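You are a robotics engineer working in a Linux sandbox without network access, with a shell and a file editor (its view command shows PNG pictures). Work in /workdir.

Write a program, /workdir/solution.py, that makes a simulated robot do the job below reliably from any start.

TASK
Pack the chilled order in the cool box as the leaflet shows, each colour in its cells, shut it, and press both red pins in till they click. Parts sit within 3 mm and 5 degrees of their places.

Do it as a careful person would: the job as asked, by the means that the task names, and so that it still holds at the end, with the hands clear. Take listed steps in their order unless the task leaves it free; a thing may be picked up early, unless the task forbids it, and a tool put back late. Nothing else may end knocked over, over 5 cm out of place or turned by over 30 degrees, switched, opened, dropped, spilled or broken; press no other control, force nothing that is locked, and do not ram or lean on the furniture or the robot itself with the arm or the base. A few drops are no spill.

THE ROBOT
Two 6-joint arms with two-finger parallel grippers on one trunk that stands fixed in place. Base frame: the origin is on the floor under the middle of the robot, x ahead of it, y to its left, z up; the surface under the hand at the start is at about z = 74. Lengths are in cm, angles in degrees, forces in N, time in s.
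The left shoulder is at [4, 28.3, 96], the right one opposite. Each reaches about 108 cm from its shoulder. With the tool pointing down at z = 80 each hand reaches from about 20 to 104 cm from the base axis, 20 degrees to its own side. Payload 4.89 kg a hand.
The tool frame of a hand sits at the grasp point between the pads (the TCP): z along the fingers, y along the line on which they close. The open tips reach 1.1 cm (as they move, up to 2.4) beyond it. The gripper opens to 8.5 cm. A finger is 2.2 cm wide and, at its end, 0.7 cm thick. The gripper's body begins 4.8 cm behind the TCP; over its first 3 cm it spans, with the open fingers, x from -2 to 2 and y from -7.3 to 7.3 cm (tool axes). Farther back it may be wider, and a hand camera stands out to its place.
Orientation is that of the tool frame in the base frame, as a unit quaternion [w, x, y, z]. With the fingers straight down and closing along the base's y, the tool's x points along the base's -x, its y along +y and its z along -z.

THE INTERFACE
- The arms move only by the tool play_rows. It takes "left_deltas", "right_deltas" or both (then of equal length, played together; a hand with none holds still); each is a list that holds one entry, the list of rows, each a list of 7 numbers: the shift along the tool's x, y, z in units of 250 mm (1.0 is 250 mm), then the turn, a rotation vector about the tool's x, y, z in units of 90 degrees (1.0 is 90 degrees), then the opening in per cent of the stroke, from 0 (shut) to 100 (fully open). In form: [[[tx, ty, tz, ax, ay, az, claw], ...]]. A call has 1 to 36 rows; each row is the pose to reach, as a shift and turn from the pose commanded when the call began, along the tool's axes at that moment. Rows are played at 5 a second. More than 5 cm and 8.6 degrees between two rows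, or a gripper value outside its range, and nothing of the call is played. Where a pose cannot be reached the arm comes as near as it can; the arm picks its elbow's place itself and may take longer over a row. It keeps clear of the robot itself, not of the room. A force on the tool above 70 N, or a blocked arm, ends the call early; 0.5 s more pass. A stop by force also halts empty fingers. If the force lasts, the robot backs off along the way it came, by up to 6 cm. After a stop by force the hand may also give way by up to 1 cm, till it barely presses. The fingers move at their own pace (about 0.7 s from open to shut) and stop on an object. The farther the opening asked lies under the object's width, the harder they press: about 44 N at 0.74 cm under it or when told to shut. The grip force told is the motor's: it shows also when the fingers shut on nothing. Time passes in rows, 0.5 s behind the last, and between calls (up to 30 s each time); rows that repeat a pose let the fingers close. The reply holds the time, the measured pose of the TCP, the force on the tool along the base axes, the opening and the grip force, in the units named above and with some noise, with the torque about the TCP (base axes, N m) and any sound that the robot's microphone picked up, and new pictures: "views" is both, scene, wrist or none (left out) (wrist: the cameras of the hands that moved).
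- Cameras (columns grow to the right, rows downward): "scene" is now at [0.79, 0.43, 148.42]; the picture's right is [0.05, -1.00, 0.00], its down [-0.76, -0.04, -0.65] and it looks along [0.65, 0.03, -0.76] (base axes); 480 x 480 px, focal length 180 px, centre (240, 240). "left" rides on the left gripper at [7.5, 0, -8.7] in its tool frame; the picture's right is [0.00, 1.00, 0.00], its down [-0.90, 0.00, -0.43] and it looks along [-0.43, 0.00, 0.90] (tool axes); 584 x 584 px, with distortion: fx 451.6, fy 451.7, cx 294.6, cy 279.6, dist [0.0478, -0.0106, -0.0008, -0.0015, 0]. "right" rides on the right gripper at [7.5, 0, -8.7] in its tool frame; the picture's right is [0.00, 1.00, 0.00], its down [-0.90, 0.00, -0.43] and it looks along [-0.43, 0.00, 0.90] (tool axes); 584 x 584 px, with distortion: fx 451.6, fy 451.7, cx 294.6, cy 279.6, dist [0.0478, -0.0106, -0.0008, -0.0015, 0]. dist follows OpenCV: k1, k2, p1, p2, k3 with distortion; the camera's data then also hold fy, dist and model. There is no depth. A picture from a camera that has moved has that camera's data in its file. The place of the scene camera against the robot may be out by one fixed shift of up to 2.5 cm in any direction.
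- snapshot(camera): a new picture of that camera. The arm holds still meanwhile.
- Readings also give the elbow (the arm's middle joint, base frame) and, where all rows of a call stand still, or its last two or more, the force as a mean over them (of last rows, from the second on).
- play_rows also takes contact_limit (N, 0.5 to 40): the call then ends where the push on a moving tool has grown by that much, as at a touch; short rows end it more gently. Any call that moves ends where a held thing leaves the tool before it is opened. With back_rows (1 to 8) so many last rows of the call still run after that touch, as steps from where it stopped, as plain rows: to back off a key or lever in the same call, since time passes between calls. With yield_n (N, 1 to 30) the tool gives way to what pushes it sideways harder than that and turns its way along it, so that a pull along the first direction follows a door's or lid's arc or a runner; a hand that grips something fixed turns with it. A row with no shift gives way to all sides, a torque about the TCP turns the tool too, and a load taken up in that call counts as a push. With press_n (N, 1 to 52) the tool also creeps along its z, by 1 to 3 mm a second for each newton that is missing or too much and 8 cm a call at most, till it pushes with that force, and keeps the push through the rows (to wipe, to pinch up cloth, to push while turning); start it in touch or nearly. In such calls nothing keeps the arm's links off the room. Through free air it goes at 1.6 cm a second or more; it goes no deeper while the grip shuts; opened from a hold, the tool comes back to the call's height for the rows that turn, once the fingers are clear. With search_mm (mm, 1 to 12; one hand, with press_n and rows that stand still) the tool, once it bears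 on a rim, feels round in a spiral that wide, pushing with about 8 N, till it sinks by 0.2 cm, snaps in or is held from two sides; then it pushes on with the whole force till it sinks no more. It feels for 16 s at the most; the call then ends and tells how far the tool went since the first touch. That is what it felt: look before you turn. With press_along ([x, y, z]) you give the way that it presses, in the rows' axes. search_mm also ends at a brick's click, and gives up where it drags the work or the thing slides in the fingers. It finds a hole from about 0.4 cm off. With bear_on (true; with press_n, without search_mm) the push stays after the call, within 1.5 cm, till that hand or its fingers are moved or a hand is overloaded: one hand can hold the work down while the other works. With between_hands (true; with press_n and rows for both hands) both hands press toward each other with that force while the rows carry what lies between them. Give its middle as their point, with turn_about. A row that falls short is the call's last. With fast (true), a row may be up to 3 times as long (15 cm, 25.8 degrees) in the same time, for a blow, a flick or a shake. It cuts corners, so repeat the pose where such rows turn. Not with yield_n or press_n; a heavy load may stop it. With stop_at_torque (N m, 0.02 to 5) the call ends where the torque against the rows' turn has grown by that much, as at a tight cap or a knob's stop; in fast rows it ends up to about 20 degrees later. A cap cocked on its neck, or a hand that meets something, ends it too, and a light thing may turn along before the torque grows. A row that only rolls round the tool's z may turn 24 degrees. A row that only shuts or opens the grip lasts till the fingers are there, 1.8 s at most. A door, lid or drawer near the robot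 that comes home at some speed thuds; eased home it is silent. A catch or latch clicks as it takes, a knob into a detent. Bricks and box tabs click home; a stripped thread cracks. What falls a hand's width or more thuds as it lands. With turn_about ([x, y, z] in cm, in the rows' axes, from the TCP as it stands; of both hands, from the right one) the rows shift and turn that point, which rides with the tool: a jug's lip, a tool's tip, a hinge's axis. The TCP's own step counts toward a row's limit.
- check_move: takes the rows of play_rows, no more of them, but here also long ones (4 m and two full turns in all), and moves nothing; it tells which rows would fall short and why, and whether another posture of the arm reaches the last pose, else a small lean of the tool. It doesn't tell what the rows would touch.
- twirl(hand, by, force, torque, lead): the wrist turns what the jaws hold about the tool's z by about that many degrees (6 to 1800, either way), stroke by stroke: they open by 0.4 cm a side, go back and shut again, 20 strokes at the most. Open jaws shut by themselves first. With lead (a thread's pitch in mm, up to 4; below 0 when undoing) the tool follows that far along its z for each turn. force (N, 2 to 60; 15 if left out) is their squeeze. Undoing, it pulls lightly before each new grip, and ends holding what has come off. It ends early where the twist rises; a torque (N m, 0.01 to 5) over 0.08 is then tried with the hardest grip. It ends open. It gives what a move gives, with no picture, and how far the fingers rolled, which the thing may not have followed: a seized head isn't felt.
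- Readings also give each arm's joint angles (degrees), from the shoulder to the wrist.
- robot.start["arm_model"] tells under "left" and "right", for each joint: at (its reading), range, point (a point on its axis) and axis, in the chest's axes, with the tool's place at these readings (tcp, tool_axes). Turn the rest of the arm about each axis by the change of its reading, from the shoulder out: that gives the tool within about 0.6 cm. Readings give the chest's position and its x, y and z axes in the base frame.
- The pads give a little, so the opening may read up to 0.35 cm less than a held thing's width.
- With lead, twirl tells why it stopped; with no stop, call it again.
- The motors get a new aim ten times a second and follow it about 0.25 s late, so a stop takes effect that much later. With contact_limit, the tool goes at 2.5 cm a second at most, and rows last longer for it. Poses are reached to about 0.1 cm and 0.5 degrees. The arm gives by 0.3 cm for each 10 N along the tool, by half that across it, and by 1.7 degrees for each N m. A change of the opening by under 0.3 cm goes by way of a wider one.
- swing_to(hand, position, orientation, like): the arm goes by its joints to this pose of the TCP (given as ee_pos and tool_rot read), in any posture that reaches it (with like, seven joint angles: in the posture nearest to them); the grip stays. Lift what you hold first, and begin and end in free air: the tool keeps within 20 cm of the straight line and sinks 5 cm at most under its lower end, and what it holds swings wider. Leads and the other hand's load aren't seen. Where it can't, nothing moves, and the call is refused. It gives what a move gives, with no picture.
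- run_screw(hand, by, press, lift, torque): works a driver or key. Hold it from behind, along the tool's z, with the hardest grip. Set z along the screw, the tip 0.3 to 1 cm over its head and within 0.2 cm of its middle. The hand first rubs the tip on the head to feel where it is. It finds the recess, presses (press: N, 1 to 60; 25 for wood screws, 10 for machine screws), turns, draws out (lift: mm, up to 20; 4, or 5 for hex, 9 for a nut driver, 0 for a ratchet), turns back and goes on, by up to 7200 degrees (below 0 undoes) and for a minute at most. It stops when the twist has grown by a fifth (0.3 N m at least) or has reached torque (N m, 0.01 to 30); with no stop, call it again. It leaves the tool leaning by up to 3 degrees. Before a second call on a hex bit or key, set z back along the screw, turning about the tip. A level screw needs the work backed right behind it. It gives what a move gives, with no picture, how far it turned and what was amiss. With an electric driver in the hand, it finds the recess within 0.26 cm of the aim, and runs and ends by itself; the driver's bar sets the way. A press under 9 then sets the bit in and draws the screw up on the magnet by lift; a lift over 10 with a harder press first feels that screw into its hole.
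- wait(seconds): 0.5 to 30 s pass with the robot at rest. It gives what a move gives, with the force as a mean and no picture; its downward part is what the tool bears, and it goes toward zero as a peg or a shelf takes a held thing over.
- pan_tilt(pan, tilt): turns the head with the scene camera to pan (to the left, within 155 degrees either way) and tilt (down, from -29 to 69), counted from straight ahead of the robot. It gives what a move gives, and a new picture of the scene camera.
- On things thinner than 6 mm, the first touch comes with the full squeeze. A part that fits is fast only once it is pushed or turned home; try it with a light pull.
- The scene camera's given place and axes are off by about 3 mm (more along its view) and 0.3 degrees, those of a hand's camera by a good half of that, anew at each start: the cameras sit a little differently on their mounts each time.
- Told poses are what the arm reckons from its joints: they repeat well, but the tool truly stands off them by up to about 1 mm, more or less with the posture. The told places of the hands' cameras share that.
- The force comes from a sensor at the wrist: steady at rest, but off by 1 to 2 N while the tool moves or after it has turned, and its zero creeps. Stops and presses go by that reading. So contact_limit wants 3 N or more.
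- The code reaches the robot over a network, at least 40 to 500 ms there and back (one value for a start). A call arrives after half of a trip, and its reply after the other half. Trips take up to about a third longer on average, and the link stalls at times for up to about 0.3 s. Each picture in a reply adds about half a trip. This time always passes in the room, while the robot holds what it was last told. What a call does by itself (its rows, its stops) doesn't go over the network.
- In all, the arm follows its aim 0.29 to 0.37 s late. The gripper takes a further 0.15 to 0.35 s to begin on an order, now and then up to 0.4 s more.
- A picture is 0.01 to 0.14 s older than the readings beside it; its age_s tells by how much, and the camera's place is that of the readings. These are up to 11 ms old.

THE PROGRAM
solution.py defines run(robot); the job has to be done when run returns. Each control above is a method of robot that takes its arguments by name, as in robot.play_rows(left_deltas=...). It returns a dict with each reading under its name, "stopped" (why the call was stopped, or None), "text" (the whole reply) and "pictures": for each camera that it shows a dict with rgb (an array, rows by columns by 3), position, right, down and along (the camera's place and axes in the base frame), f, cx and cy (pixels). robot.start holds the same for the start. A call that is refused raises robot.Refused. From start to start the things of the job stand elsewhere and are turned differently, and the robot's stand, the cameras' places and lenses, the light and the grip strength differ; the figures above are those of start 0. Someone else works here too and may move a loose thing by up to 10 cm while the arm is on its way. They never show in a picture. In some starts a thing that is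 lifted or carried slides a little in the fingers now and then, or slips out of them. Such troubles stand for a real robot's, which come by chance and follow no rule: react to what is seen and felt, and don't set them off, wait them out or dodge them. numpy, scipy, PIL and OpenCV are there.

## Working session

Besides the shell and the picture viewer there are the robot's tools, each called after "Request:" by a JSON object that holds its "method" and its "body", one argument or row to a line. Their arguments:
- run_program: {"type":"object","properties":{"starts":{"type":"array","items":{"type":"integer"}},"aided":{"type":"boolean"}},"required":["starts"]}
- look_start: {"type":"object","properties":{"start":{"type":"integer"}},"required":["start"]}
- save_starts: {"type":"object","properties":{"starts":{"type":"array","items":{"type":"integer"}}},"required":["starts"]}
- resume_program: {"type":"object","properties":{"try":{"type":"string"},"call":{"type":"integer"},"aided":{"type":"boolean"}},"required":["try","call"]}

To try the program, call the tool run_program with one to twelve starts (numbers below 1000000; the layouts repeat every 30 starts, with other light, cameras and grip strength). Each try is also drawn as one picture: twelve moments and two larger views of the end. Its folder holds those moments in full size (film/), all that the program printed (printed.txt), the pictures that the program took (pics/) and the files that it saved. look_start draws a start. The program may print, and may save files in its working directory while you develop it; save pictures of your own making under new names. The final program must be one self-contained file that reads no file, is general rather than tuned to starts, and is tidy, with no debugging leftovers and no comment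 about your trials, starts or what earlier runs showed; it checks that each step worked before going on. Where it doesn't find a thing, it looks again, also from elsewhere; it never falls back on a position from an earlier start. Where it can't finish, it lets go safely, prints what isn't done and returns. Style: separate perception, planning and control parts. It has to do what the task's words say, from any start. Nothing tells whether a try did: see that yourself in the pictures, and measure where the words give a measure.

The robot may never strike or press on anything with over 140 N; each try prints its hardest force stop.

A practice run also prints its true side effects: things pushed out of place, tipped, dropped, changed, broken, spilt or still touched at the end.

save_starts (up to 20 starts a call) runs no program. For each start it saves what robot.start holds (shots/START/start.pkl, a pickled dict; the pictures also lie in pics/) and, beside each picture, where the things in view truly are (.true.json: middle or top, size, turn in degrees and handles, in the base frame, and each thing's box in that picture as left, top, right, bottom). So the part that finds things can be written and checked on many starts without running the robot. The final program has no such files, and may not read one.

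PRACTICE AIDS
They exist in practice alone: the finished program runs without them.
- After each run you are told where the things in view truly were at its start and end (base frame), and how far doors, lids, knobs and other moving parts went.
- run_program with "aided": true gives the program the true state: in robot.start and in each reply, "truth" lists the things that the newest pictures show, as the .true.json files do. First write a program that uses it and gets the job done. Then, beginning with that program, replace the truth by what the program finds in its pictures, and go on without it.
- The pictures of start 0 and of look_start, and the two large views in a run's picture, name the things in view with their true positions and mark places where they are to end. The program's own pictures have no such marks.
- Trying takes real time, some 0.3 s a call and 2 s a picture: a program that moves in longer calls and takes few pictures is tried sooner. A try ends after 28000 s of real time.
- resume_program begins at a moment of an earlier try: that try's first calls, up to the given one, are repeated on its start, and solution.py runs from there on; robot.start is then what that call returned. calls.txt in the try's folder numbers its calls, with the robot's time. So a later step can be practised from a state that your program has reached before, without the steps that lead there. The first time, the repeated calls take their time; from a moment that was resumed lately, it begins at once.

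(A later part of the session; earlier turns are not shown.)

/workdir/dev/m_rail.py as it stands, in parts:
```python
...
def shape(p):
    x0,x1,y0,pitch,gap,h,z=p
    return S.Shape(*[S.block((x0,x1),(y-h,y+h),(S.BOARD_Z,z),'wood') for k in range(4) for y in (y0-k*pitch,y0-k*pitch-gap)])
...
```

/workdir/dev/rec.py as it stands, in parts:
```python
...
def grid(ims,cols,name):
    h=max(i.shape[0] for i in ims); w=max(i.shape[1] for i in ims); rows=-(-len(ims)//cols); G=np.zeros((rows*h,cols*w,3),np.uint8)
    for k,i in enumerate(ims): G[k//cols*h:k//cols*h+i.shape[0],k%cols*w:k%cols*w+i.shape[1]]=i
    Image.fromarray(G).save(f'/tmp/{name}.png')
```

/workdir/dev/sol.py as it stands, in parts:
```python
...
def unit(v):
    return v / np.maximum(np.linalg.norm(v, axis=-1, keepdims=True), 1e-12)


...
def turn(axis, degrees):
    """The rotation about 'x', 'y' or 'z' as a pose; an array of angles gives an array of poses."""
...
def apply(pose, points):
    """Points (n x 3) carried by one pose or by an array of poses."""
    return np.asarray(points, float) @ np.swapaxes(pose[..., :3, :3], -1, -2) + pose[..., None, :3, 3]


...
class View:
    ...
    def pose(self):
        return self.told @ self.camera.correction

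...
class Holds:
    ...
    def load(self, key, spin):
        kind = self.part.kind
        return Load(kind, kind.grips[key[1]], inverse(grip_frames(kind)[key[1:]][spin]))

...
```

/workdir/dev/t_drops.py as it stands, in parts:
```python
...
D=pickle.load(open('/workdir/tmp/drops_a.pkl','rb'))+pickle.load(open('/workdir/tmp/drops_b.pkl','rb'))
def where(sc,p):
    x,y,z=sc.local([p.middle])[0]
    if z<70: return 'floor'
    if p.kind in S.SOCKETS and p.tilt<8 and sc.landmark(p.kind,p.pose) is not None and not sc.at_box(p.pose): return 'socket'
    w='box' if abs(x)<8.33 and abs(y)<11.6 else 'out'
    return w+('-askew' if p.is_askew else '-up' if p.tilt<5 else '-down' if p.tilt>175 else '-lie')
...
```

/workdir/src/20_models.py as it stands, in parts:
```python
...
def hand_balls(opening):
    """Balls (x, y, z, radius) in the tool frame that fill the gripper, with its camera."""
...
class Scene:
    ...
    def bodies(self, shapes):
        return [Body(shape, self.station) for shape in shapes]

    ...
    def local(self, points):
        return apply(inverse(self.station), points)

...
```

```bash
cd /workdir && cat src/50_control.py src/60_job.py
```

```text
# ======================================================================================
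# Control: one arm with its gripper and camera
# ======================================================================================

MOST_ROWS = 36
TOUCH, FIRM = 5.0, 11.0             # pushes that end a descent and that seat a part
LEVELLING, CLICK_PUSH = 14.0, 38.0  # pushes that square a strip in the fingers and that press a pin home
SEATED = 0.6                        # how much higher than reckoned a part may rest and yet be down


class Arm:
    """Moves one arm and keeps its latest readings."""

    def __init__(self, robot, side):
        self.robot, self.side = robot, side
        self.opening = STROKE   # as asked for
        self.load = None
        self.camera = Camera()
        self.read(robot.start)

    @property
    def spread(self):
        """How far apart the fingers are, or soon will be."""
        return self.opening if self.load is None else self.load.grip.width

    def read(self, reply):
        w, x, y, z = reply[f"{self.side}_tool_rot"]
        self.tool = shift(*reply[f"{self.side}_ee_pos"])
        self.tool[:3, :3] = Rotation.from_quat([x, y, z, w]).as_matrix()
        self.joints = np.delete(reply[f"{self.side}_joint angles"], 2)
        self.force = np.array(reply[f"{self.side}_contact_force"])
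        self.width = reply[f"{self.side}_grip_width"]
        self.reply = reply

    def play(self, poses, look=False, **options):
        """Plays the tool poses as rows. Returns whether a touch that was asked for ended them."""
        batches = np.array_split(poses, -(-len(poses) // MOST_ROWS))
        for batch in batches:
            steps = [step_of(inverse(self.tool) @ pose) for pose in batch]
            rows = [[*map(float, step[:3] / 25), *map(float, step[3:] / (np.pi / 2)), 100 * self.opening / STROKE]
                    for step in steps]
            if look and batch is batches[-1]:
                options["views"] = "wrist"
            try:
                self.read(self.robot.play_rows(**{f"{self.side}_deltas": [rows]}, **options))
            except self.robot.Refused as refusal:
                raise Trouble(f"the {self.side} arm refused to move: {refusal}")
            if self.load is not None and self.width < self.load.grip.width / 2:
                name, self.load = self.load.kind.name, None
                raise Trouble(f"the {name} slipped out of the fingers")
            stopped = self.reply["stopped"]
            if stopped and ("as much as was asked" in stopped or "search_mm" in options):
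                return True
            if stopped:
                raise Trouble(f"the {self.side} arm stopped: {stopped}")
        return False

    def follow(self, poses, look=False, **options):
        """Plays poses that lead through free air."""
        if self.play([*poses, *[poses[-1]] * (1 + look)], look, **options):
            raise Trouble(f"the {self.side} hand met something in its way")
        if np.linalg.norm(self.tool[:3, 3] - poses[-1][:3, 3]) > 1.0:
            raise Trouble(f"the {self.side} arm fell short")

    def glide(self, *corners, spacing=2.0, **options):
        """Goes straight from corner to corner."""
        self.follow(np.vstack([straight(a, b, spacing) for a, b in zip((self.tool, *corners), corners)]), **options)

    def approach(self, *corners, look=False):
        """Glides in among things, ready to stop at a touch."""
        self.glide(*corners, spacing=1.0, look=look, contact_limit=FIRM)

    def feel(self, start, end, spacing, limit=TOUCH):
        """Goes slowly along a line. Returns whether the tool touched something on the way."""
        return self.play([*straight(self.tool, start), *straight(start, end, spacing)], contact_limit=limit)

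    def sink(self, height, limit, spacing=0.25):
        """Goes straight down toward a height. Returns whether the tool touched something on the way."""
        return self.feel(self.tool, at_height(self.tool, height), spacing, limit)

    def set_fingers(self, opening):
        self.opening = opening
        self.play([self.tool] * 3)

    def grip(self, load):
        """Shuts the fingers on a part. If they miss it, they open again."""
        opening = self.opening
        self.set_fingers(0.0)
        if not max(load.grip.width - 0.6, load.grip.width / 2) < self.width < load.grip.width + 0.3:
            self.set_fingers(opening)
            raise Trouble(f"the fingers did not close on the {load.kind.name}")
        self.load = load

    def release(self, opening):
        self.load = None
        self.set_fingers(opening)

    def back_off(self, distance):
        self.glide(self.tool @ shift(z=-distance))

    def view(self):
        """The picture that came with the last move, or else a new one."""
        pictures = self.reply.pop("pictures", None) or {}
        if self.side not in pictures:
            pictures = self.robot.snapshot(camera=self.side)["pictures"]
        return View(pictures[self.side], self.camera, self.tool, self.width)

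    def push(self, height):
        """Presses straight down toward a height and lets up again. Returns how low the tool got and what was heard."""
        self.sink(height, CLICK_PUSH, 0.15)
        lowest, heard = self.tool[2, 3], self.reply.get("heard") or ""
        self.play(straight(self.tool, moved(self.tool, STANDOFF * UP), 1.0))
        return lowest, heard

    def insert(self, tool, firmly):
        """Lowers the load into its place, feeling around for it if need be. Returns whether it went down."""
        height = tool[2, 3]
        self.feel(at_height(tool, self.tool[2, 3]), at_height(tool, height - 0.9), 0.25)
        if self.tool[2, 3] > height + SEATED:
            self.sink(height - 0.9, FIRM)
        if self.tool[2, 3] > height + SEATED:
            self.play([self.tool] * 3, press_n=FIRM, search_mm=3.0, press_along=(-UP @ self.tool[:3, :3]).tolist())
        elif firmly:
            self.sink(self.tool[2, 3] - 0.8, FIRM)
        return abs(self.tool[2, 3] - height) < SEATED

    def thread(self, tool, offset):
        """Works a strip into its place. Returns whether it went down.

        It is first pressed onto the ledge at the offset, which squares it in the fingers and tells its height."""
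        in_hand, beside = self.load.in_hand, moved(tool, offset)
        self.approach(moved(beside, 1.5 * UP))
        self.sink(beside[2, 3] - 1.5, LEVELLING, 0.15)
        higher = self.tool[2, 3] - beside[2, 3] - 0.05
        if abs(higher) > 1.0:
            return False
        home, mouth = tool[2, 3] + higher, moved(tool, (offset[2] + higher) * UP)
        way = mouth @ in_hand @ threading(self.load.kind.shape.high[0]) @ inverse(in_hand)
        self.glide(moved(self.tool, 1.2 * UP), moved(way[0], 0.6 * UP))
        self.play(way)
        if self.force[2] > LEVELLING or self.sink(mouth[2, 3] - 1.8, TOUCH, 0.15):
            return False
        self.sink(home - 0.9, FIRM)
        if self.tool[2, 3] > home + SEATED:     # it has caught where the strips cross
            self.play(self.tool @ in_hand @ swaying(0.2, 0.4) @ inverse(in_hand))
            self.sink(home - 0.9, FIRM)
        return abs(self.tool[2, 3] - home) < SEATED


# ======================================================================================
# The job
# ======================================================================================

# Looks as (point in the station frame, distance, heading of the hand).
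BOX_LOOKS = {"left": [((0, 0, 82), 28, heading) for heading in (0, -70, -140, 70)],
             "right": [((0, -5, 82), 28, heading) for heading in (30, 100, 160, -40)]}
TABLE_LOOKS = {"left": [((x, y, BOARD_Z), 42, heading) for x, y, heading in (
                   (-27, 8, 0), (-24, 36, 0), (-4, 32, 0), (-10, 28, -80), (-28, 14, -80))],
               "right": [((x, y, BOARD_Z), 42, heading) for x, y, heading in (
                   (-4, -42, -80), (12, -36, -10), (-4, -46, -20), (-26, -42, -10), (-28, -14, 0), (-8, -26, 0),
                   (4, -32, 80), (-20, -28, 80))]}
WIDE_LOOKS = {side: [((x, s * y, BOARD_Z), 42, 0) for x, y in (
                  (-36, 8), (-36, 28), (-36, 48), (-14, 48), (10, 48), (10, 28), (-14, 28), (-14, 8))]
              for side, s in SIDES.items()}
MOST_MOVES, MOST_SETBACKS = 70, 8               # in all, and in a row without a part getting packed


def find_station(robot):
    """The station's rough pose as the head's camera sees it, or None."""
    picture = robot.start["pictures"]["scene"]
    for pan, tilt in ((0, 45), (-20, 40), (20, 40), (0, 30)):
        station, share = locate_station(View(picture, Camera()))
        if share > 0.5:
            return station
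        picture = robot.pan_tilt(pan=pan, tilt=tilt)["pictures"]["scene"]
    return None


class Packer:
    """Does the job, step by step."""

    def __init__(self, robot, station):
        self.arms = {side: Arm(robot, side) for side in SIDES}
        self.scene = Scene(station)
        self.planner = Planner(self.scene)
        self.headings = cycle((40, -40, 90, -90, 0))    # each search of the table is turned differently
        self.pressed = []

    # ---- getting about

    def go(self, arm, joints, look=False):
        other = self.arms[opposite(arm.side)]
        way = self.planner.route(arm.side, arm.joints, joints, arm.spread, arm_balls(other.side, other.joints), arm.load)
        arm.follow(way, look)

    def park(self, arm):
        if np.abs(arm.joints - PARKED[arm.side]).max() > 3.0:
            arm.opening = STROKE if arm.load is None else arm.opening
            self.go(arm, PARKED[arm.side])

    def travel(self, arm, tool):
        """Takes the hand to a pose above the things on the table and returns the view from there."""
        self.park(self.arms[opposite(arm.side)])
        self.go(arm, arm_joints(arm.side, tool), look=True)
        return arm.view()

    def way_out(self, arm, tool, opening, load=None, without=None):
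        way = self.planner.way_out(arm.side, tool, opening, load, without)
        if way is None:
            raise Trouble(f"the {arm.side} hand has no room")
        return way

    def withdraw(self, arm):
        """Raises the hand from wherever it is until it can travel freely."""
        poses = lifted(arm.side, arm.tool, np.arange(0.0, 30.0))
        gaps = self.planner.gaps(arm.side, poses, arm.spread, self.planner.transit_bodies(), arm.load)
        free = np.flatnonzero(gaps > 1.0)
        if len(free) and free[0] > 0:
            arm.follow(poses[1:free[0] + 1])

    # ---- looking

    def look(self, arm, point, distance, like, avoid=()):
        """A list with a view of the point, which is empty if the hand cannot get one."""
        tool = self.planner.viewpoint(arm.side, point, distance, like, avoid)
        arm.opening = STROKE
        return [] if tool is None else [self.travel(arm, tool)]

    def looks(self, arm, listed, turned=0):
        return [view for point, distance, heading in listed for view in self.look(
            arm, apply(self.scene.station, [point])[0], distance, turn("z", heading + turned) @ POINTING_DOWN)]

    def find_box(self, arm):
        for heading in (0, -40, 40, 0):
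            for view in self.looks(arm, [((-3, 0, 82), 34, heading)]):
                self.scene.station, confirmed = locate_box(view, self.scene.station)
                if confirmed > 0.85:
                    return
        raise Trouble("the cool box is not to be made out")

    def calibrate(self, arm):
        views = []
        for turned in (0, 30, -30):
            views += self.looks(arm, BOX_LOOKS[arm.side], turned)
            if len(views) > 2:
                station, confirmed = calibrate(views, self.scene.station)
                if confirmed > 0.8:
                    return station, views
        raise Trouble(f"the {arm.side} hand's camera does not agree with itself")

    def survey(self, views):
        """Brings the parts up to date from the views, and looks all over the table as long as any are missing."""
        update_parts(self.scene, views)
        for _ in range(2):
            turned = next(self.headings)
            for side in ("right", "left"):
                if any(self.scene.missing(kind) for kind, _ in LEAFLET):
                    views = views + self.looks(self.arms[side], WIDE_LOOKS[side], turned)
                    update_parts(self.scene, views)

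    def look_around(self, point):
        """Looks anew at the things around a point, from three sides."""
        views = []
        for arm in sorted([*self.arms.values()] * 3, key=lambda arm: np.linalg.norm(arm.tool[:2, 3] - point[:2])):
            if len(views) < 3:
                views += self.look(arm, point, 38, arm.tool, [point - view.eye for view in views])
        self.survey(views)
        note_seated(self.scene, views)

    # ---- handling

    def aim_at(self, part, views):
        """Measures the part anew. It is trouble if it is not where the plan has it."""
        pose = measure_part(self.scene, part, views)
        if pose is None:
            self.scene.parts.remove(part)
            raise Trouble(f"the {part.kind.name} is not where it was")
        change = np.linalg.norm(apply(pose, part.shape.corners) - apply(part.pose, part.shape.corners), axis=1).max()
        part.pose = pose
        if change > 0.7:
            raise Trouble(f"the {part.kind.name} has moved")

    def pick(self, move):
        arm, part, load = self.arms[move.side], move.part, move.load
        arm.opening = self.planner.opening(arm.side, move.grasp, load.grip, part)
        _, top = self.way_out(arm, move.grasp, arm.opening, None, part)
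        views = [self.travel(arm, top)]
        self.aim_at(part, views)
        arm.approach(above(move.grasp), look=True)
        self.aim_at(part, views + [arm.view()])
        corner, top = self.way_out(arm, move.grasp, load.grip.width, load, part)
        if load.grip.depth < 0.1:       # so shallow a grip needs the fingertips right on the ground
            arm.feel(above(move.grasp), moved(move.grasp, -0.4 * UP), 0.2)
        elif arm.feel(above(move.grasp), move.grasp, 0.5):
            raise Trouble(f"the fingers met something on the way to the {part.kind.name}")
        arm.grip(load)
        self.scene.parts.remove(part)
        arm.glide(corner, top, spacing=1.2)

    def hand_over(self, move):
        """Passes the load to the other hand."""
        giver, taker, taken = self.arms[move.side], self.arms[opposite(move.side)], move.taken_over
        views = [self.travel(giver, move.delivery)]
        taker.opening = TAKER_OPENING
        self.go(taker, arm_joints(taker.side, move.target @ inverse(taken.in_hand) @ shift(z=-TAKER_BACK)), look=True)
        start = taker.tool
        pose = measure_offered(views + [taker.view()], Part(taken.kind, giver.tool @ move.load.in_hand))
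        grasp = pose @ inverse(taken.in_hand)
        try:
            taker.approach(grasp @ shift(z=-STANDOFF))
            if taker.feel(taker.tool, grasp, 0.5):
                raise Trouble(f"the fingers met something on the way to the {taken.kind.name}")
            taker.grip(taken)
            giver.release(move.load.grip.width + WIDE_PLAY)
            giver.back_off(GIVER_BACK)
        finally:
            taker.glide(start)

    def hover(self, move):
        """Carries the load to just over its target. Returns the tool's pose at the target, and the one to leave by."""
        arm, scene, load = self.arms[move.side], self.scene, self.arms[move.side].load
        _, top = self.way_out(arm, move.target @ inverse(load.in_hand), arm.spread, load)
        view = self.travel(arm, top)
        in_hand = measure_load(view, load.kind, load.grip, load.in_hand, move.part.tilt)
        if in_hand is not None:
            arm.load = load = Load(load.kind, load.grip, in_hand)
        elif move.place is not None:
            raise Trouble(f"the {load.kind.name} has turned in the fingers")
        tool = move.target @ inverse(load.in_hand)
        landmark = scene.landmark(load.kind, move.target)
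        if landmark is not None:
            tool = measure_landmark(scene, view, landmark, Body(load.kind.shape, arm.tool @ load.in_hand)) @ tool
        corner = moved(tool, upright_rise(scene, load.kind, move.target) * UP)
        arm.approach(at_height(corner, max(corner[2, 3], top[2, 3] - 1.0)), corner)
        return tool, top

    def lower(self, move, tool):
        """Lowers the load from over its target. Returns whether it went down."""
        arm, kind = self.arms[move.side], move.part.kind
        if self.scene.landmark(kind, move.target) is None:
            arm.sink(tool[2, 3] - 2.0, TOUCH)
            return True
        if kind in STRIPS and move.place is not None:
            return arm.thread(tool, ledge(self.scene, arm.side, kind, move.target))
        return arm.insert(tool, firmly=kind in (*STRIPS, LID))

    def place(self, move):
        """Puts the load down at its target and checks that a packed part sits right."""
        arm, part = self.arms[move.side], Part(move.part.kind, move.target)
        for _ in range(3):
            tool, top = self.hover(move)
            if self.lower(move, tool):
                break
            self.withdraw(arm)
        else:
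            raise Trouble(f"the {part.kind.name} did not go down into its place")
        arm.release(self.planner.opening(arm.side, arm.tool, move.load.grip, part))
        self.scene.parts.append(part)
        arm.glide(above(arm.tool), top, look=move.place is not None)
        if move.place is not None and not is_seated(self.scene, part, [arm.view()]):
            raise Trouble(f"the {part.kind.name} does not sit right")
        part.place = move.place

    def let_go(self, arm):
        """Lowers the load, however it hangs, until it touches, on a free spot if there is a way to one."""
        with suppress(Trouble):
            self.travel(arm, self.planner.over_free_spot(arm.side, arm.load))
        if arm.load is not None:
            arm.sink(TABLE_Z, TOUCH, 0.5)
            arm.release(arm.spread + WIDE_PLAY)
        self.withdraw(arm)

    def free_hand(self, arm):
        """Raises the hand; what it holds is set down out of the way."""
        self.withdraw(arm)
        with suppress(Trouble):
            if arm.load is not None:
                self.place(self.planner.move_aside(arm.side, arm.load))
        if arm.load is not None:
            self.withdraw(arm)
            self.let_go(arm)

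    def carry_out(self, move):
        self.pick(move)
        if move.taken_over is None:
            self.place(move)
        else:
            self.hand_over(move)
            self.place(self.planner.move_aside(opposite(move.side), move.taken_over))

    def recover(self, point):
        """Frees the hands after a setback and looks at what has become of the things around a point."""
        for arm in sorted(self.arms.values(), key=lambda arm: arm.load is None):
            self.free_hand(arm)
        self.look_around(np.r_[point[:2], BOARD_Z])

    def press(self, pin):
        """Presses a pin home with shut fingers."""
        side, tool = self.planner.press_pose(pin)
        arm, home = self.arms[side], tool[2, 3] - PIN_TRAVEL
        arm.opening = 0.0
        _, top = self.way_out(arm, tool, 0.0, None, pin)
        self.travel(arm, top)
        for beyond in (0.8, 1.3):
            arm.approach(moved(tool, UP))
            lowest, heard = arm.push(home - beyond)
            if "snap" in heard or "click" in heard:
                break
        arm.glide(top)
        if abs(lowest - home) > 0.25:
            raise Trouble("a pin did not click home")
        pin.pose = moved(pin.pose, -PIN_TRAVEL * UP)
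        self.pressed.append(pin)

    # ---- the steps of the job

    def prepare(self):
        """Finds the box, tunes both hands' cameras on it and finds all the parts."""
        left, right = self.arms.values()
        self.park(right)
        self.find_box(left)
        stations, views = [], []
        for arm in (left, right):
            station, box_views = self.calibrate(arm)
            stations.append(station)
            views += box_views + self.looks(arm, TABLE_LOOKS[arm.side])
        self.scene.station = twist(np.mean([step_of(station) for station in stations], axis=0))
        self.survey(views)

    def pack(self):
        """Brings the parts into their places in the leaflet's order."""
        setbacks, trouble_spot = 0, None
        for _ in range(MOST_MOVES):
            move = None
            try:
                if trouble_spot is not None:
                    self.recover(trouble_spot)
                    trouble_spot = None
                if self.scene.next_kind() is None:
                    return
                move = self.planner.next_move(self.scene.next_kind())
                self.carry_out(move)
                setbacks *= move.place is None
            except Trouble as trouble:
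                setbacks += 1
                if setbacks == MOST_SETBACKS:
                    raise
                print(f"Looking again, as {trouble}.")
                if trouble_spot is None:
                    trouble_spot = self.take_note(move, repeated=setbacks > 1)
        raise Trouble("the parts keep getting out of place")

    def take_note(self, move, repeated):
        """Draws the lesson from a move that failed, or from there being none. Returns where to look."""
        if move is None:
            doubtful = self.scene.loose(self.scene.next_kind())[:1]
            self.scene.parts = self.scene.without(doubtful).parts
            return doubtful[0].middle if doubtful else self.scene.station[:3, 3]
        if repeated:
            self.planner.spoilt += [move.grasp, move.delivery]
        return self.arms[move.side].tool[:3, 3]

    def press_pins(self):
        for pin in [part for part in self.scene.parts if part.kind is PIN]:
            self.press(pin)

    def finish(self):
        """Leaves both hands empty and clear of everything."""
        for step, arm in product((self.free_hand, self.park), self.arms.values()):
            with suppress(Trouble):
                step(arm)

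    def undone(self):
        steps = [f"{len(self.scene.open_places(kind))} x {kind.name} to put in place"
                 for kind, _ in LEAFLET if self.scene.open_places(kind)]
        return steps + [f"{len(PIN_HOLDERS) - len(self.pressed)} x pin to press"]


def run(robot):
    station = find_station(robot)
    if station is None:
        print("Nothing is done, as the cool box is not to be seen.")
        return
    packer = Packer(robot, station)
    try:
        packer.prepare()
        packer.pack()
        packer.press_pins()
        print("The order is packed, the lid is on and both pins are home.")
    except Trouble as trouble:
        print(f"Giving up, as {trouble}. Not done: {', '.join(packer.undone())}.")
    packer.finish()
```

```bash
cd /workdir && cat dev/phys.py dev/t_drops.py dev/drop.py dev/hook.py dev/resume.py dev/rec.py; cat dev/env.sh build.py; ls dev
```

```text
"""own rigid-body toy of the station, built from the program's models; for offline tests of the recovery"""
from viz import *; from data import *; import mujoco
from scipy.spatial.transform import Rotation as R
MASS={'brown':.012,'yellow':.011,'ice':.09,'dark':.05,'red':.005,'white':.07}
def pq(P): q=R.from_matrix(P[:3,:3]).as_quat(); return np.r_[P[:3,3]/100,q[3],q[:3]]
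def fmt(a): return ' '.join('%.6f'%x for x in np.ravel(a))
def geom(piece,meshes,extra=''):
    c=piece.corners; lo,hi=c.min(0),c.max(0)
    if len(c)==8 and np.all(np.isclose(c,lo)|np.isclose(c,hi)): return f'<geom type="box" pos="{fmt((lo+hi)/200)}" size="{fmt((hi-lo)/200)}" {extra}/>'
    if id(piece) not in meshes: meshes[id(piece)]=f'<mesh name="m{id(piece)}" vertex="{fmt(c/100)}"/>'
    return f'<geom type="mesh" mesh="m{id(piece)}" {extra}/>'
LIDSHELL=S.Shape(*[S.block((s*7.0,s*8.33),S.both(11.62),(0,5.03)) for s in(-1,1)],*[S.block(S.both(8.33),(s*10.3,s*11.62),(0,5.03)) for s in(-1,1)],S.block(S.both(8.33),S.both(11.62),(3.4,5.03)),*S.LID.shape.pieces[1:])
class World:
    def __init__(s,sc,mu=.6,extra=('','')):
        s.sc=sc; M={}; B=[]; s.free=[p for p in sc.parts if not p.packed]
        g=lambda shape,e='':''.join(geom(p,M,e) for p in shape.pieces if p.tone!='hole')
        at=lambda P:'pos="%s" quat="%s"'%(fmt(pq(P)[:3]),fmt(pq(P)[3:]))
        B.append(f'<body {at(sc.station)}>'+''.join(g(x) for x in [S.TABLE,S.BOARD,*S.ON_TABLE])+'</body>')
        for p in sc.parts:
            shape=LIDSHELL if p.kind is S.LID else p.shape
            if p.packed or (p.kind is S.PIN and abs(p.pose[2,3]-75.6)<.15 and p.tilt<3 and sc.landmark(S.PIN,p.pose)):
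                B.append(f'<body {at(p.pose)}>{g(shape)}</body>'); s.free=[q for q in s.free if q is not p]
            else:
                vol=sum(S.ConvexHull(x.corners).volume for x in shape.pieces)*1e-6
                B.append(f'<body {at(p.pose)}><freejoint/>'+g(shape,'density="%f"'%(MASS.get(p.kind.tone,.06)/vol))+'</body>')
        s.m=mujoco.MjModel.from_xml_string(f'<mujoco><option timestep="0.001" integrator="implicitfast" cone="elliptic" impratio="10"><flag multiccd="enable"/></option><default><geom friction="{mu} .005 .0003" condim="6" solref=".005 1" solimp=".97 .995 .0005"/></default><asset>{"".join(M.values())}</asset><worldbody><geom type="plane" size="3 3 .1"/>{"".join(B)}{extra[0]}</worldbody>{extra[1]}</mujoco>')
        s.d=mujoco.MjData(s.m)
    def step(s,t): mujoco.mj_step(s.m,s.d,int(t*1000))
    def settle(s,most=3.):
        for i in range(int(most/.25)):
            s.step(.25)
            if i and np.abs(s.d.qvel[:6*len(s.free)]).max()<.05: break
        s.sync()
    def sync(s):
        for k,p in enumerate(s.free):
            q=s.d.qpos[7*k:7*k+7]; P=S.shift(*q[:3]*100); P[:3,:3]=R.from_quat(np.r_[q[4:],q[3]]).as_matrix(); p.pose=P
def copy(sc):
    c=S.Scene(sc.station)
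    for p in sc.parts: q=S.Part(p.kind,p.pose.copy()); q.place=p.place; c.parts.append(q)
    return c
def dump(sc): return sc.station,[(p.kind.name,p.pose,p.place) for p in sc.parts]
def load(t):
    K={k.name:k for k,_ in S.LEAFLET}; sc=S.Scene(t[0])
    for n,P,pl in t[1]: q=S.Part(K[n],P); q.place=pl; sc.parts.append(q)
    return sc
def path(P,m):
    w=m.load.grip.width; o=S.arm_balls(S.opposite(m.side),S.PARKED[S.opposite(m.side)])
    c,a=P.way_out(m.side,m.grasp,w,m.load,m.part); d,b=P.way_out(m.side,m.delivery,w,m.load,m.part)
    P2=S.Planner(P.scene.without([m.part]))
    return np.vstack([S.straight(m.grasp,c,1.2),S.straight(c,a,1.2)]),P2.route(m.side,S.arm_joints(m.side,a),S.arm_joints(m.side,b),w,o,m.load)
if __name__=='__main__':
    out=[]
    for n in map(int,sys.argv[2:]):
        sc=layout(n); P=S.Planner(sc); rng=np.random.default_rng(n)
        while sc.next_kind():
            m=P.next_move(sc.next_kind()); lift,carry=path(P,m); k=m.part.kind
            for i in range(6 if k in S.STRIPS else 3 if k in(S.LID,S.PIN) else 1):
                W=lift if rng.random()<.5 else np.vstack([lift[-1:],carry]); j=rng.integers(3 if W is lift else 1,len(W)); f=rng.random()
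                T=W[j-1]@S.twist(f*S.step_of(S.inverse(W[j-1])@W[j])); c=copy(sc); q=c.parts[sc.parts.index(m.part)]; q.pose=T@m.load.in_hand
                w=World(c); a=6*w.free.index(q); w.d.qvel[a:a+3]=(W[j][:3,3]-W[j-1][:3,3])/20*rng.uniform(.5,1)+rng.normal(size=3)*.01; w.d.qvel[a+3:a+6]=rng.normal(size=3)*.5
                w.settle(); out.append(dict(n=n,kind=k.name,phase='lift' if W is lift else 'carry',part=c.parts.index(q),scene=dump(c),before=dump(sc)))
            m.part.pose=m.target; m.part.place=m.place
        print(n,len(out),flush=True); pickle.dump(out,open(sys.argv[1],'wb'))
from phys import *; import time
D=pickle.load(open('/workdir/tmp/drops_a.pkl','rb'))+pickle.load(open('/workdir/tmp/drops_b.pkl','rb'))
def where(sc,p):
    x,y,z=sc.local([p.middle])[0]
    if z<70: return 'floor'
    if p.kind in S.SOCKETS and p.tilt<8 and sc.landmark(p.kind,p.pose) is not None and not sc.at_box(p.pose): return 'socket'
    w='box' if abs(x)<8.33 and abs(y)<11.6 else 'out'
    return w+('-askew' if p.is_askew else '-up' if p.tilt<5 else '-down' if p.tilt>175 else '-lie')
if __name__=='__main__':
    out={}
    for i in range(int(sys.argv[1]),len(D),2):
        d=D[i]; sc=load(d['scene']); p=sc.parts[d['part']]; w=where(sc,p); t=time.time()
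        ok=w=='socket' or w!='floor' and S.Planner(sc).onward_move([p]) is not None
        out[i]=(d['kind'],d['phase'],w,ok,time.time()-t); pickle.dump(out,open(f'/workdir/tmp/old{sys.argv[1]}.pkl','wb'))
# ---- dev only: let chosen parts fall, to practise the recovery
_pick0=Packer.pick; _rng=None; _plan=None
def _pick1(s,m):
    global _rng,_plan
    if _rng is None:
        _rng=np.random.default_rng(int(abs(s.scene.station[0,3]*1000+s.scene.station[1,3]*77))); _plan={k:[int(_rng.integers(len(P)))] for k,P in LEAFLET}
        _plan[ICE].append((_plan[ICE][0]+2)%4); _plan[CARROT].append((_plan[CARROT][0]+2)%4)
    k=m.part.kind; n=sum(p.packed for p in s.scene.parts if p.kind is k)
    if n not in _plan[k]: return _pick0(s,m)
    arm=s.arms[m.side]; g=arm.glide
    def glide(*c,**kw):
        if arm.load is None: return g(*c,**kw)
        _plan[k].remove(n); W=np.vstack([straight(a,b,1.2) for a,b in zip((arm.tool,*c),c)]); h=_rng.uniform(4,11)
        W=W[:max(2,int(np.sum(W[:,2,3]<arm.tool[2,3]+h)))]; _log('DROP',k.name,'h%.1f'%(W[-1][2,3]-arm.tool[2,3]))
        w=arm.load.grip.width; arm.play(W[:-1]); arm.load=None; arm.opening=min(w+1.5,8.5); arm.play([W[-1]]*4); raise Trouble('it was let fall')
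    arm.glide=glide
    try: _pick0(s,m)
    finally: del arm.glide
Packer.pick=_pick1
_pack0=Packer.pack; MOST_MOVES=120; MOST_SETBACKS=5
def _pack1(s):
    for i in range(4):
        try: return _pack0(s)
        except Trouble as e:
            k=s.scene.next_kind(); _log('GIVEUP',k.name,e); print('GIVEUP',k.name,e)
            for a in s.arms.values(): s.free_hand(a)
            L=s.scene.loose(k); num=list(s.scene.open_places(k))[0]
            if not L: L=[Part(k,shift(0,0,-50))]; s.scene.parts+=L
            L[0].place=num
Packer.pack=_pack1
# ---- dev logging
import pickle as _pk, time as _t, traceback as _tb, sys as _sys
np.set_printoptions(precision=2,suppress=True,linewidth=200)
class _L:
    calls=0; t=0; f=None; recs=[]; packer=None; depth=0; states={}
def _log(*a):
    if _L.f is None: _L.f=open('log.txt','w')
    print('[%d %.0f]'%(_L.calls,_L.t),*a,file=_L.f,flush=True)
class _R:
    def __init__(s,r): s._r=r; s.start=r.start; s.Refused=r.Refused
    def __getattr__(s,n):
        f=getattr(s._r,n)
        def g(**k):
            _L.calls+=1; r=f(**k); _L.t=r.get('t',_L.t) or _L.t
            for p in (r.get('pictures') or {}).values(): p['call']=_L.calls
            if r.get('truth') is not None and r.get('pictures'): _L.recs.append(dict(tag='truth',call=_L.calls,truth=r['truth']))
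            extra=[l for l in r.get('text','').split('\n') if l and not l.startswith(('t:','left','right','chest','head','stopped'))]
            if extra and not getattr(_L,'keys',0): _L.keys=1; _log({a:b for a,b in r.items() if not a.startswith(('left','right','chest','head','text','pictures','truth'))})
            if n=='play_rows':
                side='left' if 'left_deltas' in k else 'right'; o={a:b for a,b in k.items() if 'deltas' not in a and a!='views'}
                if o or r['stopped'] or extra:
                    _log('   .',side[0],len(k[side+'_deltas'][0]),o,np.array(r[side+'_ee_pos']),'F',np.array(r[side+'_contact_force']),'M',np.array(r[side+'_ft_torque']),'w',r[side+'_grip_width'],r[side+'_grasp_force'],
                         (r['stopped'] or '').replace('the force on the tool changed by as much as was asked; the commanded pose now lies on the row\'s line, as far along as the tool got','TOUCH'),*extra)
            return r
        return g
def _d(a,b):
    s=step_of(inverse(a)@b); return 'd(%.2f %.2f %.2f|%.1f %.1f %.1f)'%(*s[:3],*np.degrees(s[3:]))
def _state():
    p=_L.packer
    return dict(station=p.scene.station,parts=[(q.kind.name,q.pose,q.place) for q in p.scene.parts],
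        arms={s:dict(correction=a.camera.correction,cast=a.camera.cast,opening=a.opening,
                     load=a.load and (a.load.kind.name,a.load.kind.grips.index(a.load.grip),a.load.in_hand)) for s,a in p.arms.items()})
_vi=View.__init__
def _vinit(s,picture,camera,tool=None,opening=STROKE):
    _vi(s,picture,camera,tool,opening); s.call=picture.get('call',0)
    if tool is not None:
        side=next(k for k,a in _L.packer.arms.items() if a.camera is camera)
        _L.recs.append(dict(tag='view',call=s.call,side=side,tool=tool,opening=opening,state=_state(),by=[f.name for f in _tb.extract_stack()[-7:-1]]))
View.__init__=_vinit
_fe=fit_edges
def fit_edges(views,body,*a,**k):
    pose,q=_fe(views,body,*a,**k); by=_sys._getframe(1).f_code.co_name
    if by.startswith(('measure','is_')) and by!='measure_load':
        P=k.get('pivot'); P=shift(*body.middle) if P is None else P
        _log('  ',by,'q%.2f'%q,_d(P,pose@inverse(body.pose)@P))
    return pose,q
def _wrap(cls,name,fmt=None):
    f=getattr(cls,name)
    def g(s,*a,**k):
        if fmt: _log(name,fmt(s,*a,**k))
        try: return f(s,*a,**k)
        except Trouble as e:
            if not hasattr(e,'logged'): e.logged=1; _log('TROUBLE',name,e)
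            raise
    setattr(cls,name,g)
def _mv(s,m):
    U=m.target@inverse(m.load.in_hand)
    return f"{m.part.kind.name} {m.side} at{s.scene.local([m.part.middle])[0]} tilt{m.part.tilt:.0f} grip{m.part.kind.grips.index(m.load.grip)} slant{angle_between(m.grasp[:3,2],-UP):.0f}/{angle_between(U[:3,2],-UP):.0f} -> {m.place} {s.scene.local([m.target[:3,3]])[0]}"
def _pick(s,m):
    _L.recs.append(dict(tag='pick',call=_L.calls,state=_state())); return _mv(s,m)
_wrap(Packer,'pick',_pick); _wrap(Packer,'place',lambda s,m:'w%.2f'%s.arms[m.side].width); _wrap(Packer,'recover',lambda s,m:s.scene.local([m])[0]); _wrap(Packer,'hand_over',lambda s,m:m.target[:3,3]); _wrap(Packer,'let_go',lambda s,m:''); _wrap(Planner,'next_move'); _wrap(Planner,'move_aside'); _wrap(Arm,'thread',lambda s,t,o:'to %s %s'%(t[:3,3],o)); _wrap(Packer,'press',lambda s,k:k.pose[:3,3]); _wrap(Packer,'prepare')
_ml=measure_load
def measure_load(view,kind,grip,in_hand,turned):
    r=_ml(view,kind,grip,in_hand,turned)
    if r is None: _log('   load NONE')
    else: A,B=view.tool@in_hand,view.tool@r; _log('   load foot',B[:3,3]-A[:3,3],'angle %.1f'%np.degrees(np.linalg.norm(step_of(inverse(A)@B)[3:])))
    return r
_wrap(Arm,'insert',lambda s,t,firmly:'to %s from %s'%(t[:3,3],s.tool[:3,3]))
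_up=update_parts
def update_parts(scene,views,*a,**k):
    t=_t.process_time(); old=list(scene.parts); _up(scene,views,*a,**k)
    _log('update',len(views),'views %.1fs'%(_t.process_time()-t),'missing',[kd.name for kd,_ in LEAFLET if scene.missing(kd)],
         'gone',[(p.kind.name,scene.local([p.middle])[0]) for p in old if p not in scene.parts],'new',[(p.kind.name,scene.local([p.middle])[0],round(p.tilt)) for p in scene.parts if p not in old and old])
_pi=Packer.__init__
def _pinit(s,*a):
    _L.packer=s; _pi(s,*a)
Packer.__init__=_pinit
_run=run
def run(robot):
    try: _run(_R(robot))
    except Exception: _log(_tb.format_exc()); print(_tb.format_exc()[-600:])
    _log('END'); _pk.dump(_L.recs,open('recs.pkl','wb'))
"""python3 dev/resume.py RUN CALL SCRIPT : solution.py = sol + hook + state at CALL + dev/SCRIPT.py (defines test(packer))."""
import sys,pickle,subprocess,numpy as np
run,call,script=sys.argv[1],int(sys.argv[2]),sys.argv[3]
subprocess.run(['python3','/workdir/build.py','hook'])
recs=pickle.load(open(f'/workdir/runs/{run}/recs.pkl','rb'))
r=[r for r in recs if 'state' in r and r['call']<=call][-1]; print('state from',r['tag'],r['call'])
def plain(x):
    if isinstance(x,np.ndarray): return x.tolist()
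    if isinstance(x,dict): return {k:plain(v) for k,v in x.items()}
    if isinstance(x,(list,tuple)): return [plain(v) for v in x]
    return x.item() if isinstance(x,np.generic) else x
s=open('/workdir/solution.py').read()+f'''
_STATE={plain(r['state'])!r}
def _restore(robot):
    K={{k.name:k for k,_ in LEAFLET}}; p=Packer.__new__(Packer); _L.packer=p; p.robot=robot; p.arms={{s:Arm(robot,s) for s in SIDES}}
    p.scene=Scene(np.array(_STATE['station'])); p.planner=Planner(p.scene); p.headings=cycle((40,-40,90,-90,0)); p.pressed=[]
    for n,pose,pl in _STATE['parts']:
        q=Part(K[n],np.array(pose)); q.place=pl; p.scene.parts.append(q)
    for s,a in _STATE['arms'].items():
        arm=p.arms[s]; arm.camera.correction=np.array(a['correction']); arm.camera.cast=np.array(a['cast']); arm.opening=a['opening']
        if a['load']: k=K[a['load'][0]]; arm.load=Load(k,k.grips[a['load'][1]],np.array(a['load'][2]))
    return p
def _run(robot): test(_restore(robot))
'''+open(f'/workdir/dev/{script}.py').read()
open('/workdir/solution.py','w').write(s)
from viz import *; import pickle,json,glob
from PIL import Image
K={k.name:k for k,_ in S.LEAFLET}
class Run:
    def __init__(s,name):
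        s.dir=glob.glob(f'/workdir/runs/{name}')[0]; s.recs=pickle.load(open(s.dir+'/recs.pkl','rb'))
        s.views={r['call']:r for r in s.recs if r['tag']=='view'}
        files=sorted([f for f in glob.glob(s.dir+'/pics/*.png') if 'scene' not in f and '/000_' not in f],key=lambda f:int(f.split('/')[-1].split('_')[0]))
        P={f:np.array(json.load(open(f[:-3]+'json'))['position']) for f in files}; s.files={}; s.cams={}; k=0
        for c,r in s.views.items():
            want=(r['tool']@S.CAMERA_MOUNT)[:3,3]
            while np.linalg.norm(P[files[k]]-want)>.8: k+=1
            s.files[c]=files[k][:-4]; k+=1
        s.truth={r['call']:r['truth'] for r in s.recs if r['tag']=='truth'}
    def scene(s,call):
        st=s.views[call]['state']; sc=S.Scene(st['station'])
        for n,p,pl in st['parts']:
            q=S.Part(K[n],p); q.place=pl; sc.parts.append(q)
        return sc
    def arm(s,call): r=s.views[call]; return r['state']['arms'][r['side']]
    def load(s,call):
        l=s.arm(call)['load']
        return l and S.Load(K[l[0]],K[l[0]].grips[l[1]],l[2])
    def camera(s,side):
        if '008_' in s.dir:
            if side not in s.cams:
                s.cams[side]=c=S.Camera(); S.calibrate([s.view(k,c) for k,r in s.views.items() if r['side']==side and 'calibrate' in r['by']],s.views[max(s.views)]['state']['station'])
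            return s.cams[side]
        a=s.views[max(s.views)]['state']['arms'][side]; c=S.Camera(); c.correction=a['correction']; c.cast=a['cast']; return c
    def picture(s,call):
        b=s.files[call]; p=json.load(open(b+'.json')); p['rgb']=np.array(Image.open(b+'.png').convert('RGB')); return p
    def view(s,call,cam=None):
        r=s.views[call]; return S.View(s.picture(call),cam or s.camera(r['side']),r['tool'],r['opening'])
def grid(ims,cols,name):
    h=max(i.shape[0] for i in ims); w=max(i.shape[1] for i in ims); rows=-(-len(ims)//cols); G=np.zeros((rows*h,cols*w,3),np.uint8)
    for k,i in enumerate(ims): G[k//cols*h:k//cols*h+i.shape[0],k%cols*w:k%cols*w+i.shape[1]]=i
    Image.fromarray(G).save(f'/tmp/{name}.png')
export OMP_NUM_THREADS=1 OPENBLAS_NUM_THREADS=1
import glob,sys
s=''.join(open(f).read() for f in sorted(glob.glob('/workdir/src/*.py')))
open('/workdir/dev/sol.py','w').write(s)
for extra in sys.argv[1:]: s+='\n\n'+open(f'/workdir/dev/{extra}.py').read()
open('/workdir/solution.py','w').write(s)
base.py
data.py
drop.py
env.sh
geo.py
hook.py
kin0.py
layout0.pkl
layout1.pkl
layout10.pkl
layout11.pkl
layout12.pkl
layout13.pkl
layout14.pkl
layout15.pkl
layout16.pkl
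layout17.pkl
layout18.pkl
layout19.pkl
layout2.pkl
layout3.pkl
layout4.pkl
layout5.pkl
layout6.pkl
layout7.pkl
layout8.pkl
layout9.pkl
m_box.py
m_box2.py
m_it.py
m_lid.py
m_rail.py
m_rev.py
m_room.py
m_room2.py
meas.py
mock.py
mont.py
phys.py
rec.py
resume.py
sol.py
sub.py
survey.py
t_cal.py
t_col.py
t_dbg.py
t_dbg2.py
t_dbg3.py
t_drops.py
t_find.py
t_load.py
t_loc.py
t_mount.py
t_plan.py
t_seat.py
t_survey.py
t_why.py
t_x.py
viz.py
x_flat.py
x_strip.py
x_yel.py
```

```bash
cd /workdir/dev && sleep 420; cat > /tmp/cov.py <<'E'
import pickle,collections,sys
o={}
for k in (0,1): o.update(pickle.load(open(f'/workdir/tmp/{sys.argv[1]}{k}.pkl','rb')))
C=collections.defaultdict(lambda:[0,0,0])
for i,(kind,ph,w,ok,t) in o.items():
    kind=kind.split()[-1]; kind='juice' if kind=='logger' else kind
    C[kind,w][0]+=1; C[kind,w][1]+=bool(ok); C[kind,w][2]+=t
print(len(o))
for k in sorted(C): print(k,C[k][1],'/',C[k][0],'%.1fs'%(C[k][2]/C[k][0]))
E
python3 /tmp/cov.py old; cat viz.py data.py sub.py | head -90
```

```text
364
('block', 'box-askew') 1 / 1 3.4s
('block', 'box-lie') 1 / 1 3.3s
('block', 'box-up') 0 / 1 7.5s
('block', 'out-askew') 6 / 9 4.3s
('block', 'out-lie') 33 / 36 5.4s
('block', 'out-up') 3 / 3 0.3s
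('juice', 'box-askew') 1 / 2 3.5s
('juice', 'box-lie') 1 / 1 3.6s
('juice', 'box-up') 1 / 1 1.4s
('juice', 'floor') 0 / 1 0.0s
('juice', 'out-askew') 11 / 15 5.1s
('juice', 'out-lie') 36 / 41 5.6s
('juice', 'out-up') 7 / 7 1.5s
('lid', 'box-askew') 0 / 3 0.3s
('lid', 'out-askew') 0 / 5 0.3s
('lid', 'out-up') 12 / 12 0.1s
('pin', 'box-askew') 2 / 2 1.0s
('pin', 'out-askew') 7 / 11 3.8s
('pin', 'out-down') 2 / 3 6.9s
('pin', 'out-lie') 6 / 16 6.1s
('pin', 'out-up') 7 / 7 2.0s
('strip', 'box-askew') 32 / 46 3.2s
('strip', 'box-lie') 2 / 2 1.8s
('strip', 'box-up') 3 / 4 3.3s
('strip', 'out-askew') 23 / 50 1.7s
('strip', 'out-lie') 15 / 22 1.8s
('strip', 'out-up') 1 / 8 1.4s
('strip', 'socket') 54 / 54 0.0s
import sys; sys.path.insert(0,'/workdir/dev')
import numpy as np, cv2, sol as S
from geo import save
np.set_printoptions(precision=2,suppress=True,linewidth=170)
def overlay(v,bodies,screens=(),sc=1,crop=None,mask=True,gamma=.7):
    im=(255*(v.image.clip(0,255)/255.)**gamma).astype(np.uint8)
    if sc!=1: im=cv2.resize(im,None,fx=sc,fy=sc,interpolation=cv2.INTER_CUBIC if sc>1 else cv2.INTER_AREA)
    if mask:
        cs,_=cv2.findContours(v.clear,cv2.RETR_LIST,cv2.CHAIN_APPROX_SIMPLE); cv2.drawContours(im,[((c+.5)*sc).astype(np.int32) for c in cs],-1,(0,255,255),1)
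    U=[]
    for b in bodies:
        p,_,_=S.visible_edges(v,b,[s for s in screens if s is not b]); uv=v.project(S.apply(b.pose,p)); U.append(uv)
        for u,w in (uv+.5)*sc-.5: cv2.circle(im,(int(round(u)),int(round(w))),1 if sc>1.4 else 0,(255,0,255),-1)
    if crop:
        c=v.project(bodies[0].middle)*sc; im=cv2.getRectSubPix(im,(crop,crop),(float(c[0]),float(c[1])))
    return im[::-1,::-1].copy() if v.tool is not None else im
COL=dict(white=(255,255,255),mat=(30,40,110),wood=(220,190,140),brown=(130,80,30),ice=(0,170,255),yellow=(230,230,0),orange=(255,120,0),red=(255,0,0),green=(0,170,0),purple=(170,0,170),dark=(0,0,0),hole=(0,0,0),unseen=(110,110,110))
def lab(l,sc=1): 
    im=np.array([COL[t] for t in S.TONES],np.uint8)[l][::-1,::-1]
    return cv2.resize(im,None,fx=sc,fy=sc,interpolation=cv2.INTER_NEAREST)
import sys,glob,pickle,json; sys.path.insert(0,'/workdir/dev')
import numpy as np
def survey(n):
    st,out=pickle.load(open(glob.glob(f'/workdir/runs/00[67]_start{n}/survey.pkl')[0],'rb'))
    tr=json.load(open(f'/workdir/shots/{n}/pics/000_scene.true.json'))['things']
    t=[x for x in tr if 'brown' in x['name']][0]['centre']
    return st,out,tr,np.array([t[0]+14,t[1]-8.5,0])
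import sol as S
KIND={'carrot':S.CARROT,'kale':S.KALE,'beet':S.BEET,'temper':S.LOGGER,'ice':S.ICE,'brown':S.BROWN,'yellow':S.YELLOW,'cool box lid':S.LID}
def kind_of(t): return next(k for n,k in KIND.items() if t['name'].startswith(n))
def calibrated(n):
    st,out,tr,c=survey(n); V=[]; poses=[]
    for side in S.SIDES:
        cam=S.Camera(); W=[(o['tag'],S.View(o['pic'],cam,o['tool'],o['width'])) for o in out if o['side']==side]
        pose,q=S.calibrate([v for t,v in W if t=='box'],S.shift(*c)); assert q>.8,(n,q)
        poses.append(pose)
        for t,v in W: v.tag=t; v.side=side; V.append(v)
    return st,V,tr,S.Scene(poses[0]@S.twist(S.step_of(S.inverse(poses[0])@poses[1])/2))
def balance(V,sc):
    for side in S.SIDES:
        W=[v for v in V if v.side==side and v.tag=='box']; P=S.apply(sc.station,[(x,y,S.RIM_Z) for x in(-7.6,7.6) for y in np.linspace(-10,10,20)])
        W[0].camera.cast=np.median(np.vstack([S.chroma(v.lookup(v.image,v.project(P)))[v.lookup(v.clear,v.project(P))>0] for v in W]),0)
def layout(n):
    station,L=pickle.load(open(f'/workdir/dev/layout{n}.pkl','rb')); sc=S.Scene(station); K={k.name:k for k,_ in S.LEAFLET}
    sc.parts=[S.Part(K[k],p) for k,p in L]; return sc
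def sub(p,*pairs):
    p='/workdir/'+p; s=open(p).read()
    for a,b in pairs:
        assert s.count(a)>=1,(p,a); s=s.replace(a,b)
    open(p,'w').write(s)
def cut(p,start,end,new):
    p='/workdir/'+p; s=open(p).read(); i=s.index(start); j=s.index(end,i) if end else len(s)
    open(p,'w').write(s[:i]+new+s[j:])
```

```bash
cd /workdir/dev && cat > draw.py <<'E'
"""z-buffer-free sketch of a scene: point-splat rendering from above at a slant"""
from t_drops import *; from rec import grid
def render(sc,centre,hl=None,tool=None,opening=0,az=200,el=55,size=300,span=30,label=''):
    R_=(S.turn('z',az)@S.turn('y',-el))[:3,:3]; toward=R_[:,0]; right=R_[:,1]; up=R_[:,2]; k=size/span
    Z=np.full((size,size),-1e9,np.float32); im=np.zeros((size,size,3),np.uint8); yy,xx=np.mgrid[:size,:size]
    def tri(P,col):
        Q=P-centre; u=size/2+k*Q@right; v=size/2-k*Q@up; w=Q@toward
        if u.max()<0 or v.max()<0 or u.min()>size or v.min()>size: return
        A=np.c_[u,v,np.ones(3)]
        if abs(np.linalg.det(A))<1e-6: return
        c=np.linalg.solve(A,w); m=np.zeros((size,size),np.uint8); cv2.fillConvexPoly(m,np.rint(np.c_[u,v]*16).astype(np.int32),1,shift=4)
        I=np.nonzero(m); z=np.clip(c[0]*I[1]+c[1]*I[0]+c[2],w.min(),w.max()); o=z>Z[I]; J=(I[0][o],I[1][o]); Z[J]=z[o]; im[J]=col
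    for b in sc.bodies([S.TABLE,S.BOARD,*S.ON_TABLE])+sc.parts:
        for p in b.shape.pieces:
            for F,n in zip(p.facets,p.normals):
                n=b.pose[:3,:3]@n
                if n@toward>0: tri(S.apply(b.pose,F),np.array((255,0,255) if b is hl else COL[p.tone])*(.55+.45*(n@S.unit(np.array([-.3,.4,1])))))
    if tool is not None:
        B=S.hand_balls(round(opening,1)); B=B[B[:,2]>-8]; Q=S.apply(tool,B[:,:3])-centre
        for q,r in zip(Q,B[:,3]): cv2.circle(im,(int(size/2+k*q@right),int(size/2-k*q@up)),int(r*k) if r<.5 else 2,(0,255,0),1)
    cv2.putText(im,label,(3,12),0,.42,(0,0,0),3); cv2.putText(im,label,(3,12),0,.42,(255,255,0),1)
    return im
def case(i,**k):
    d=D[i]; sc=load(d['scene']); p=sc.parts[d['part']]; x,y,_=sc.local([p.middle])[0]
    k.setdefault('az',np.degrees(np.arctan2(y,x)))
    return render(sc,p.middle,p,label=f"{i} {d['kind'].split()[0]} {where(sc,p)} t{p.tilt:.0f}",**k)
if __name__=='__main__':
    grid([case(int(i),size=240,span=26) for i in sys.argv[1:]],6,'cases')
E
. ./env.sh; python3 - <<'E'
import pickle
o={}
for k in (0,1): o.update(pickle.load(open(f'/workdir/tmp/old{k}.pkl','rb')))
print(len(o))
for name in ('strip','pin','lid','juice','block','logger'): print(name,' '.join(str(i) for i,v in sorted(o.items()) if name in v[0] and not v[3]))
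E
```

```text
410
strip 0 1 3 4 5 6 7 8 11 12 21 51 54 56 62 68 75 105 106 107 110 116 118 122 127 153 157 158 162 164 166 167 170 205 206 207 213 215 217 220 254 255 257 258 260 267 273 305 308 311 312 314 319 321 359 360 365 368 406 408 412 414 420 424
pin 46 99 147 149 150 152 198 201 202 250 251 300 301 302 304 349 402
lid 43 97 98 144 145 196 245 296 347
juice 38 89 136 139 141 190 286 294 340 343 394
block 28 84 129 227 230 231 284
logger 31 32
```

```bash
cd /workdir/dev && . ./env.sh; time python3 draw.py 0 1 3 4 5 6 7 8 11 12 21 51 54 56 62 68 75 105 106 107 110 116 118 122 127 153 157 158 162 164 166 167 170 205 206 207
```

```text
real	0m10.837s
user	0m6.551s
sys	0m0.068s
```

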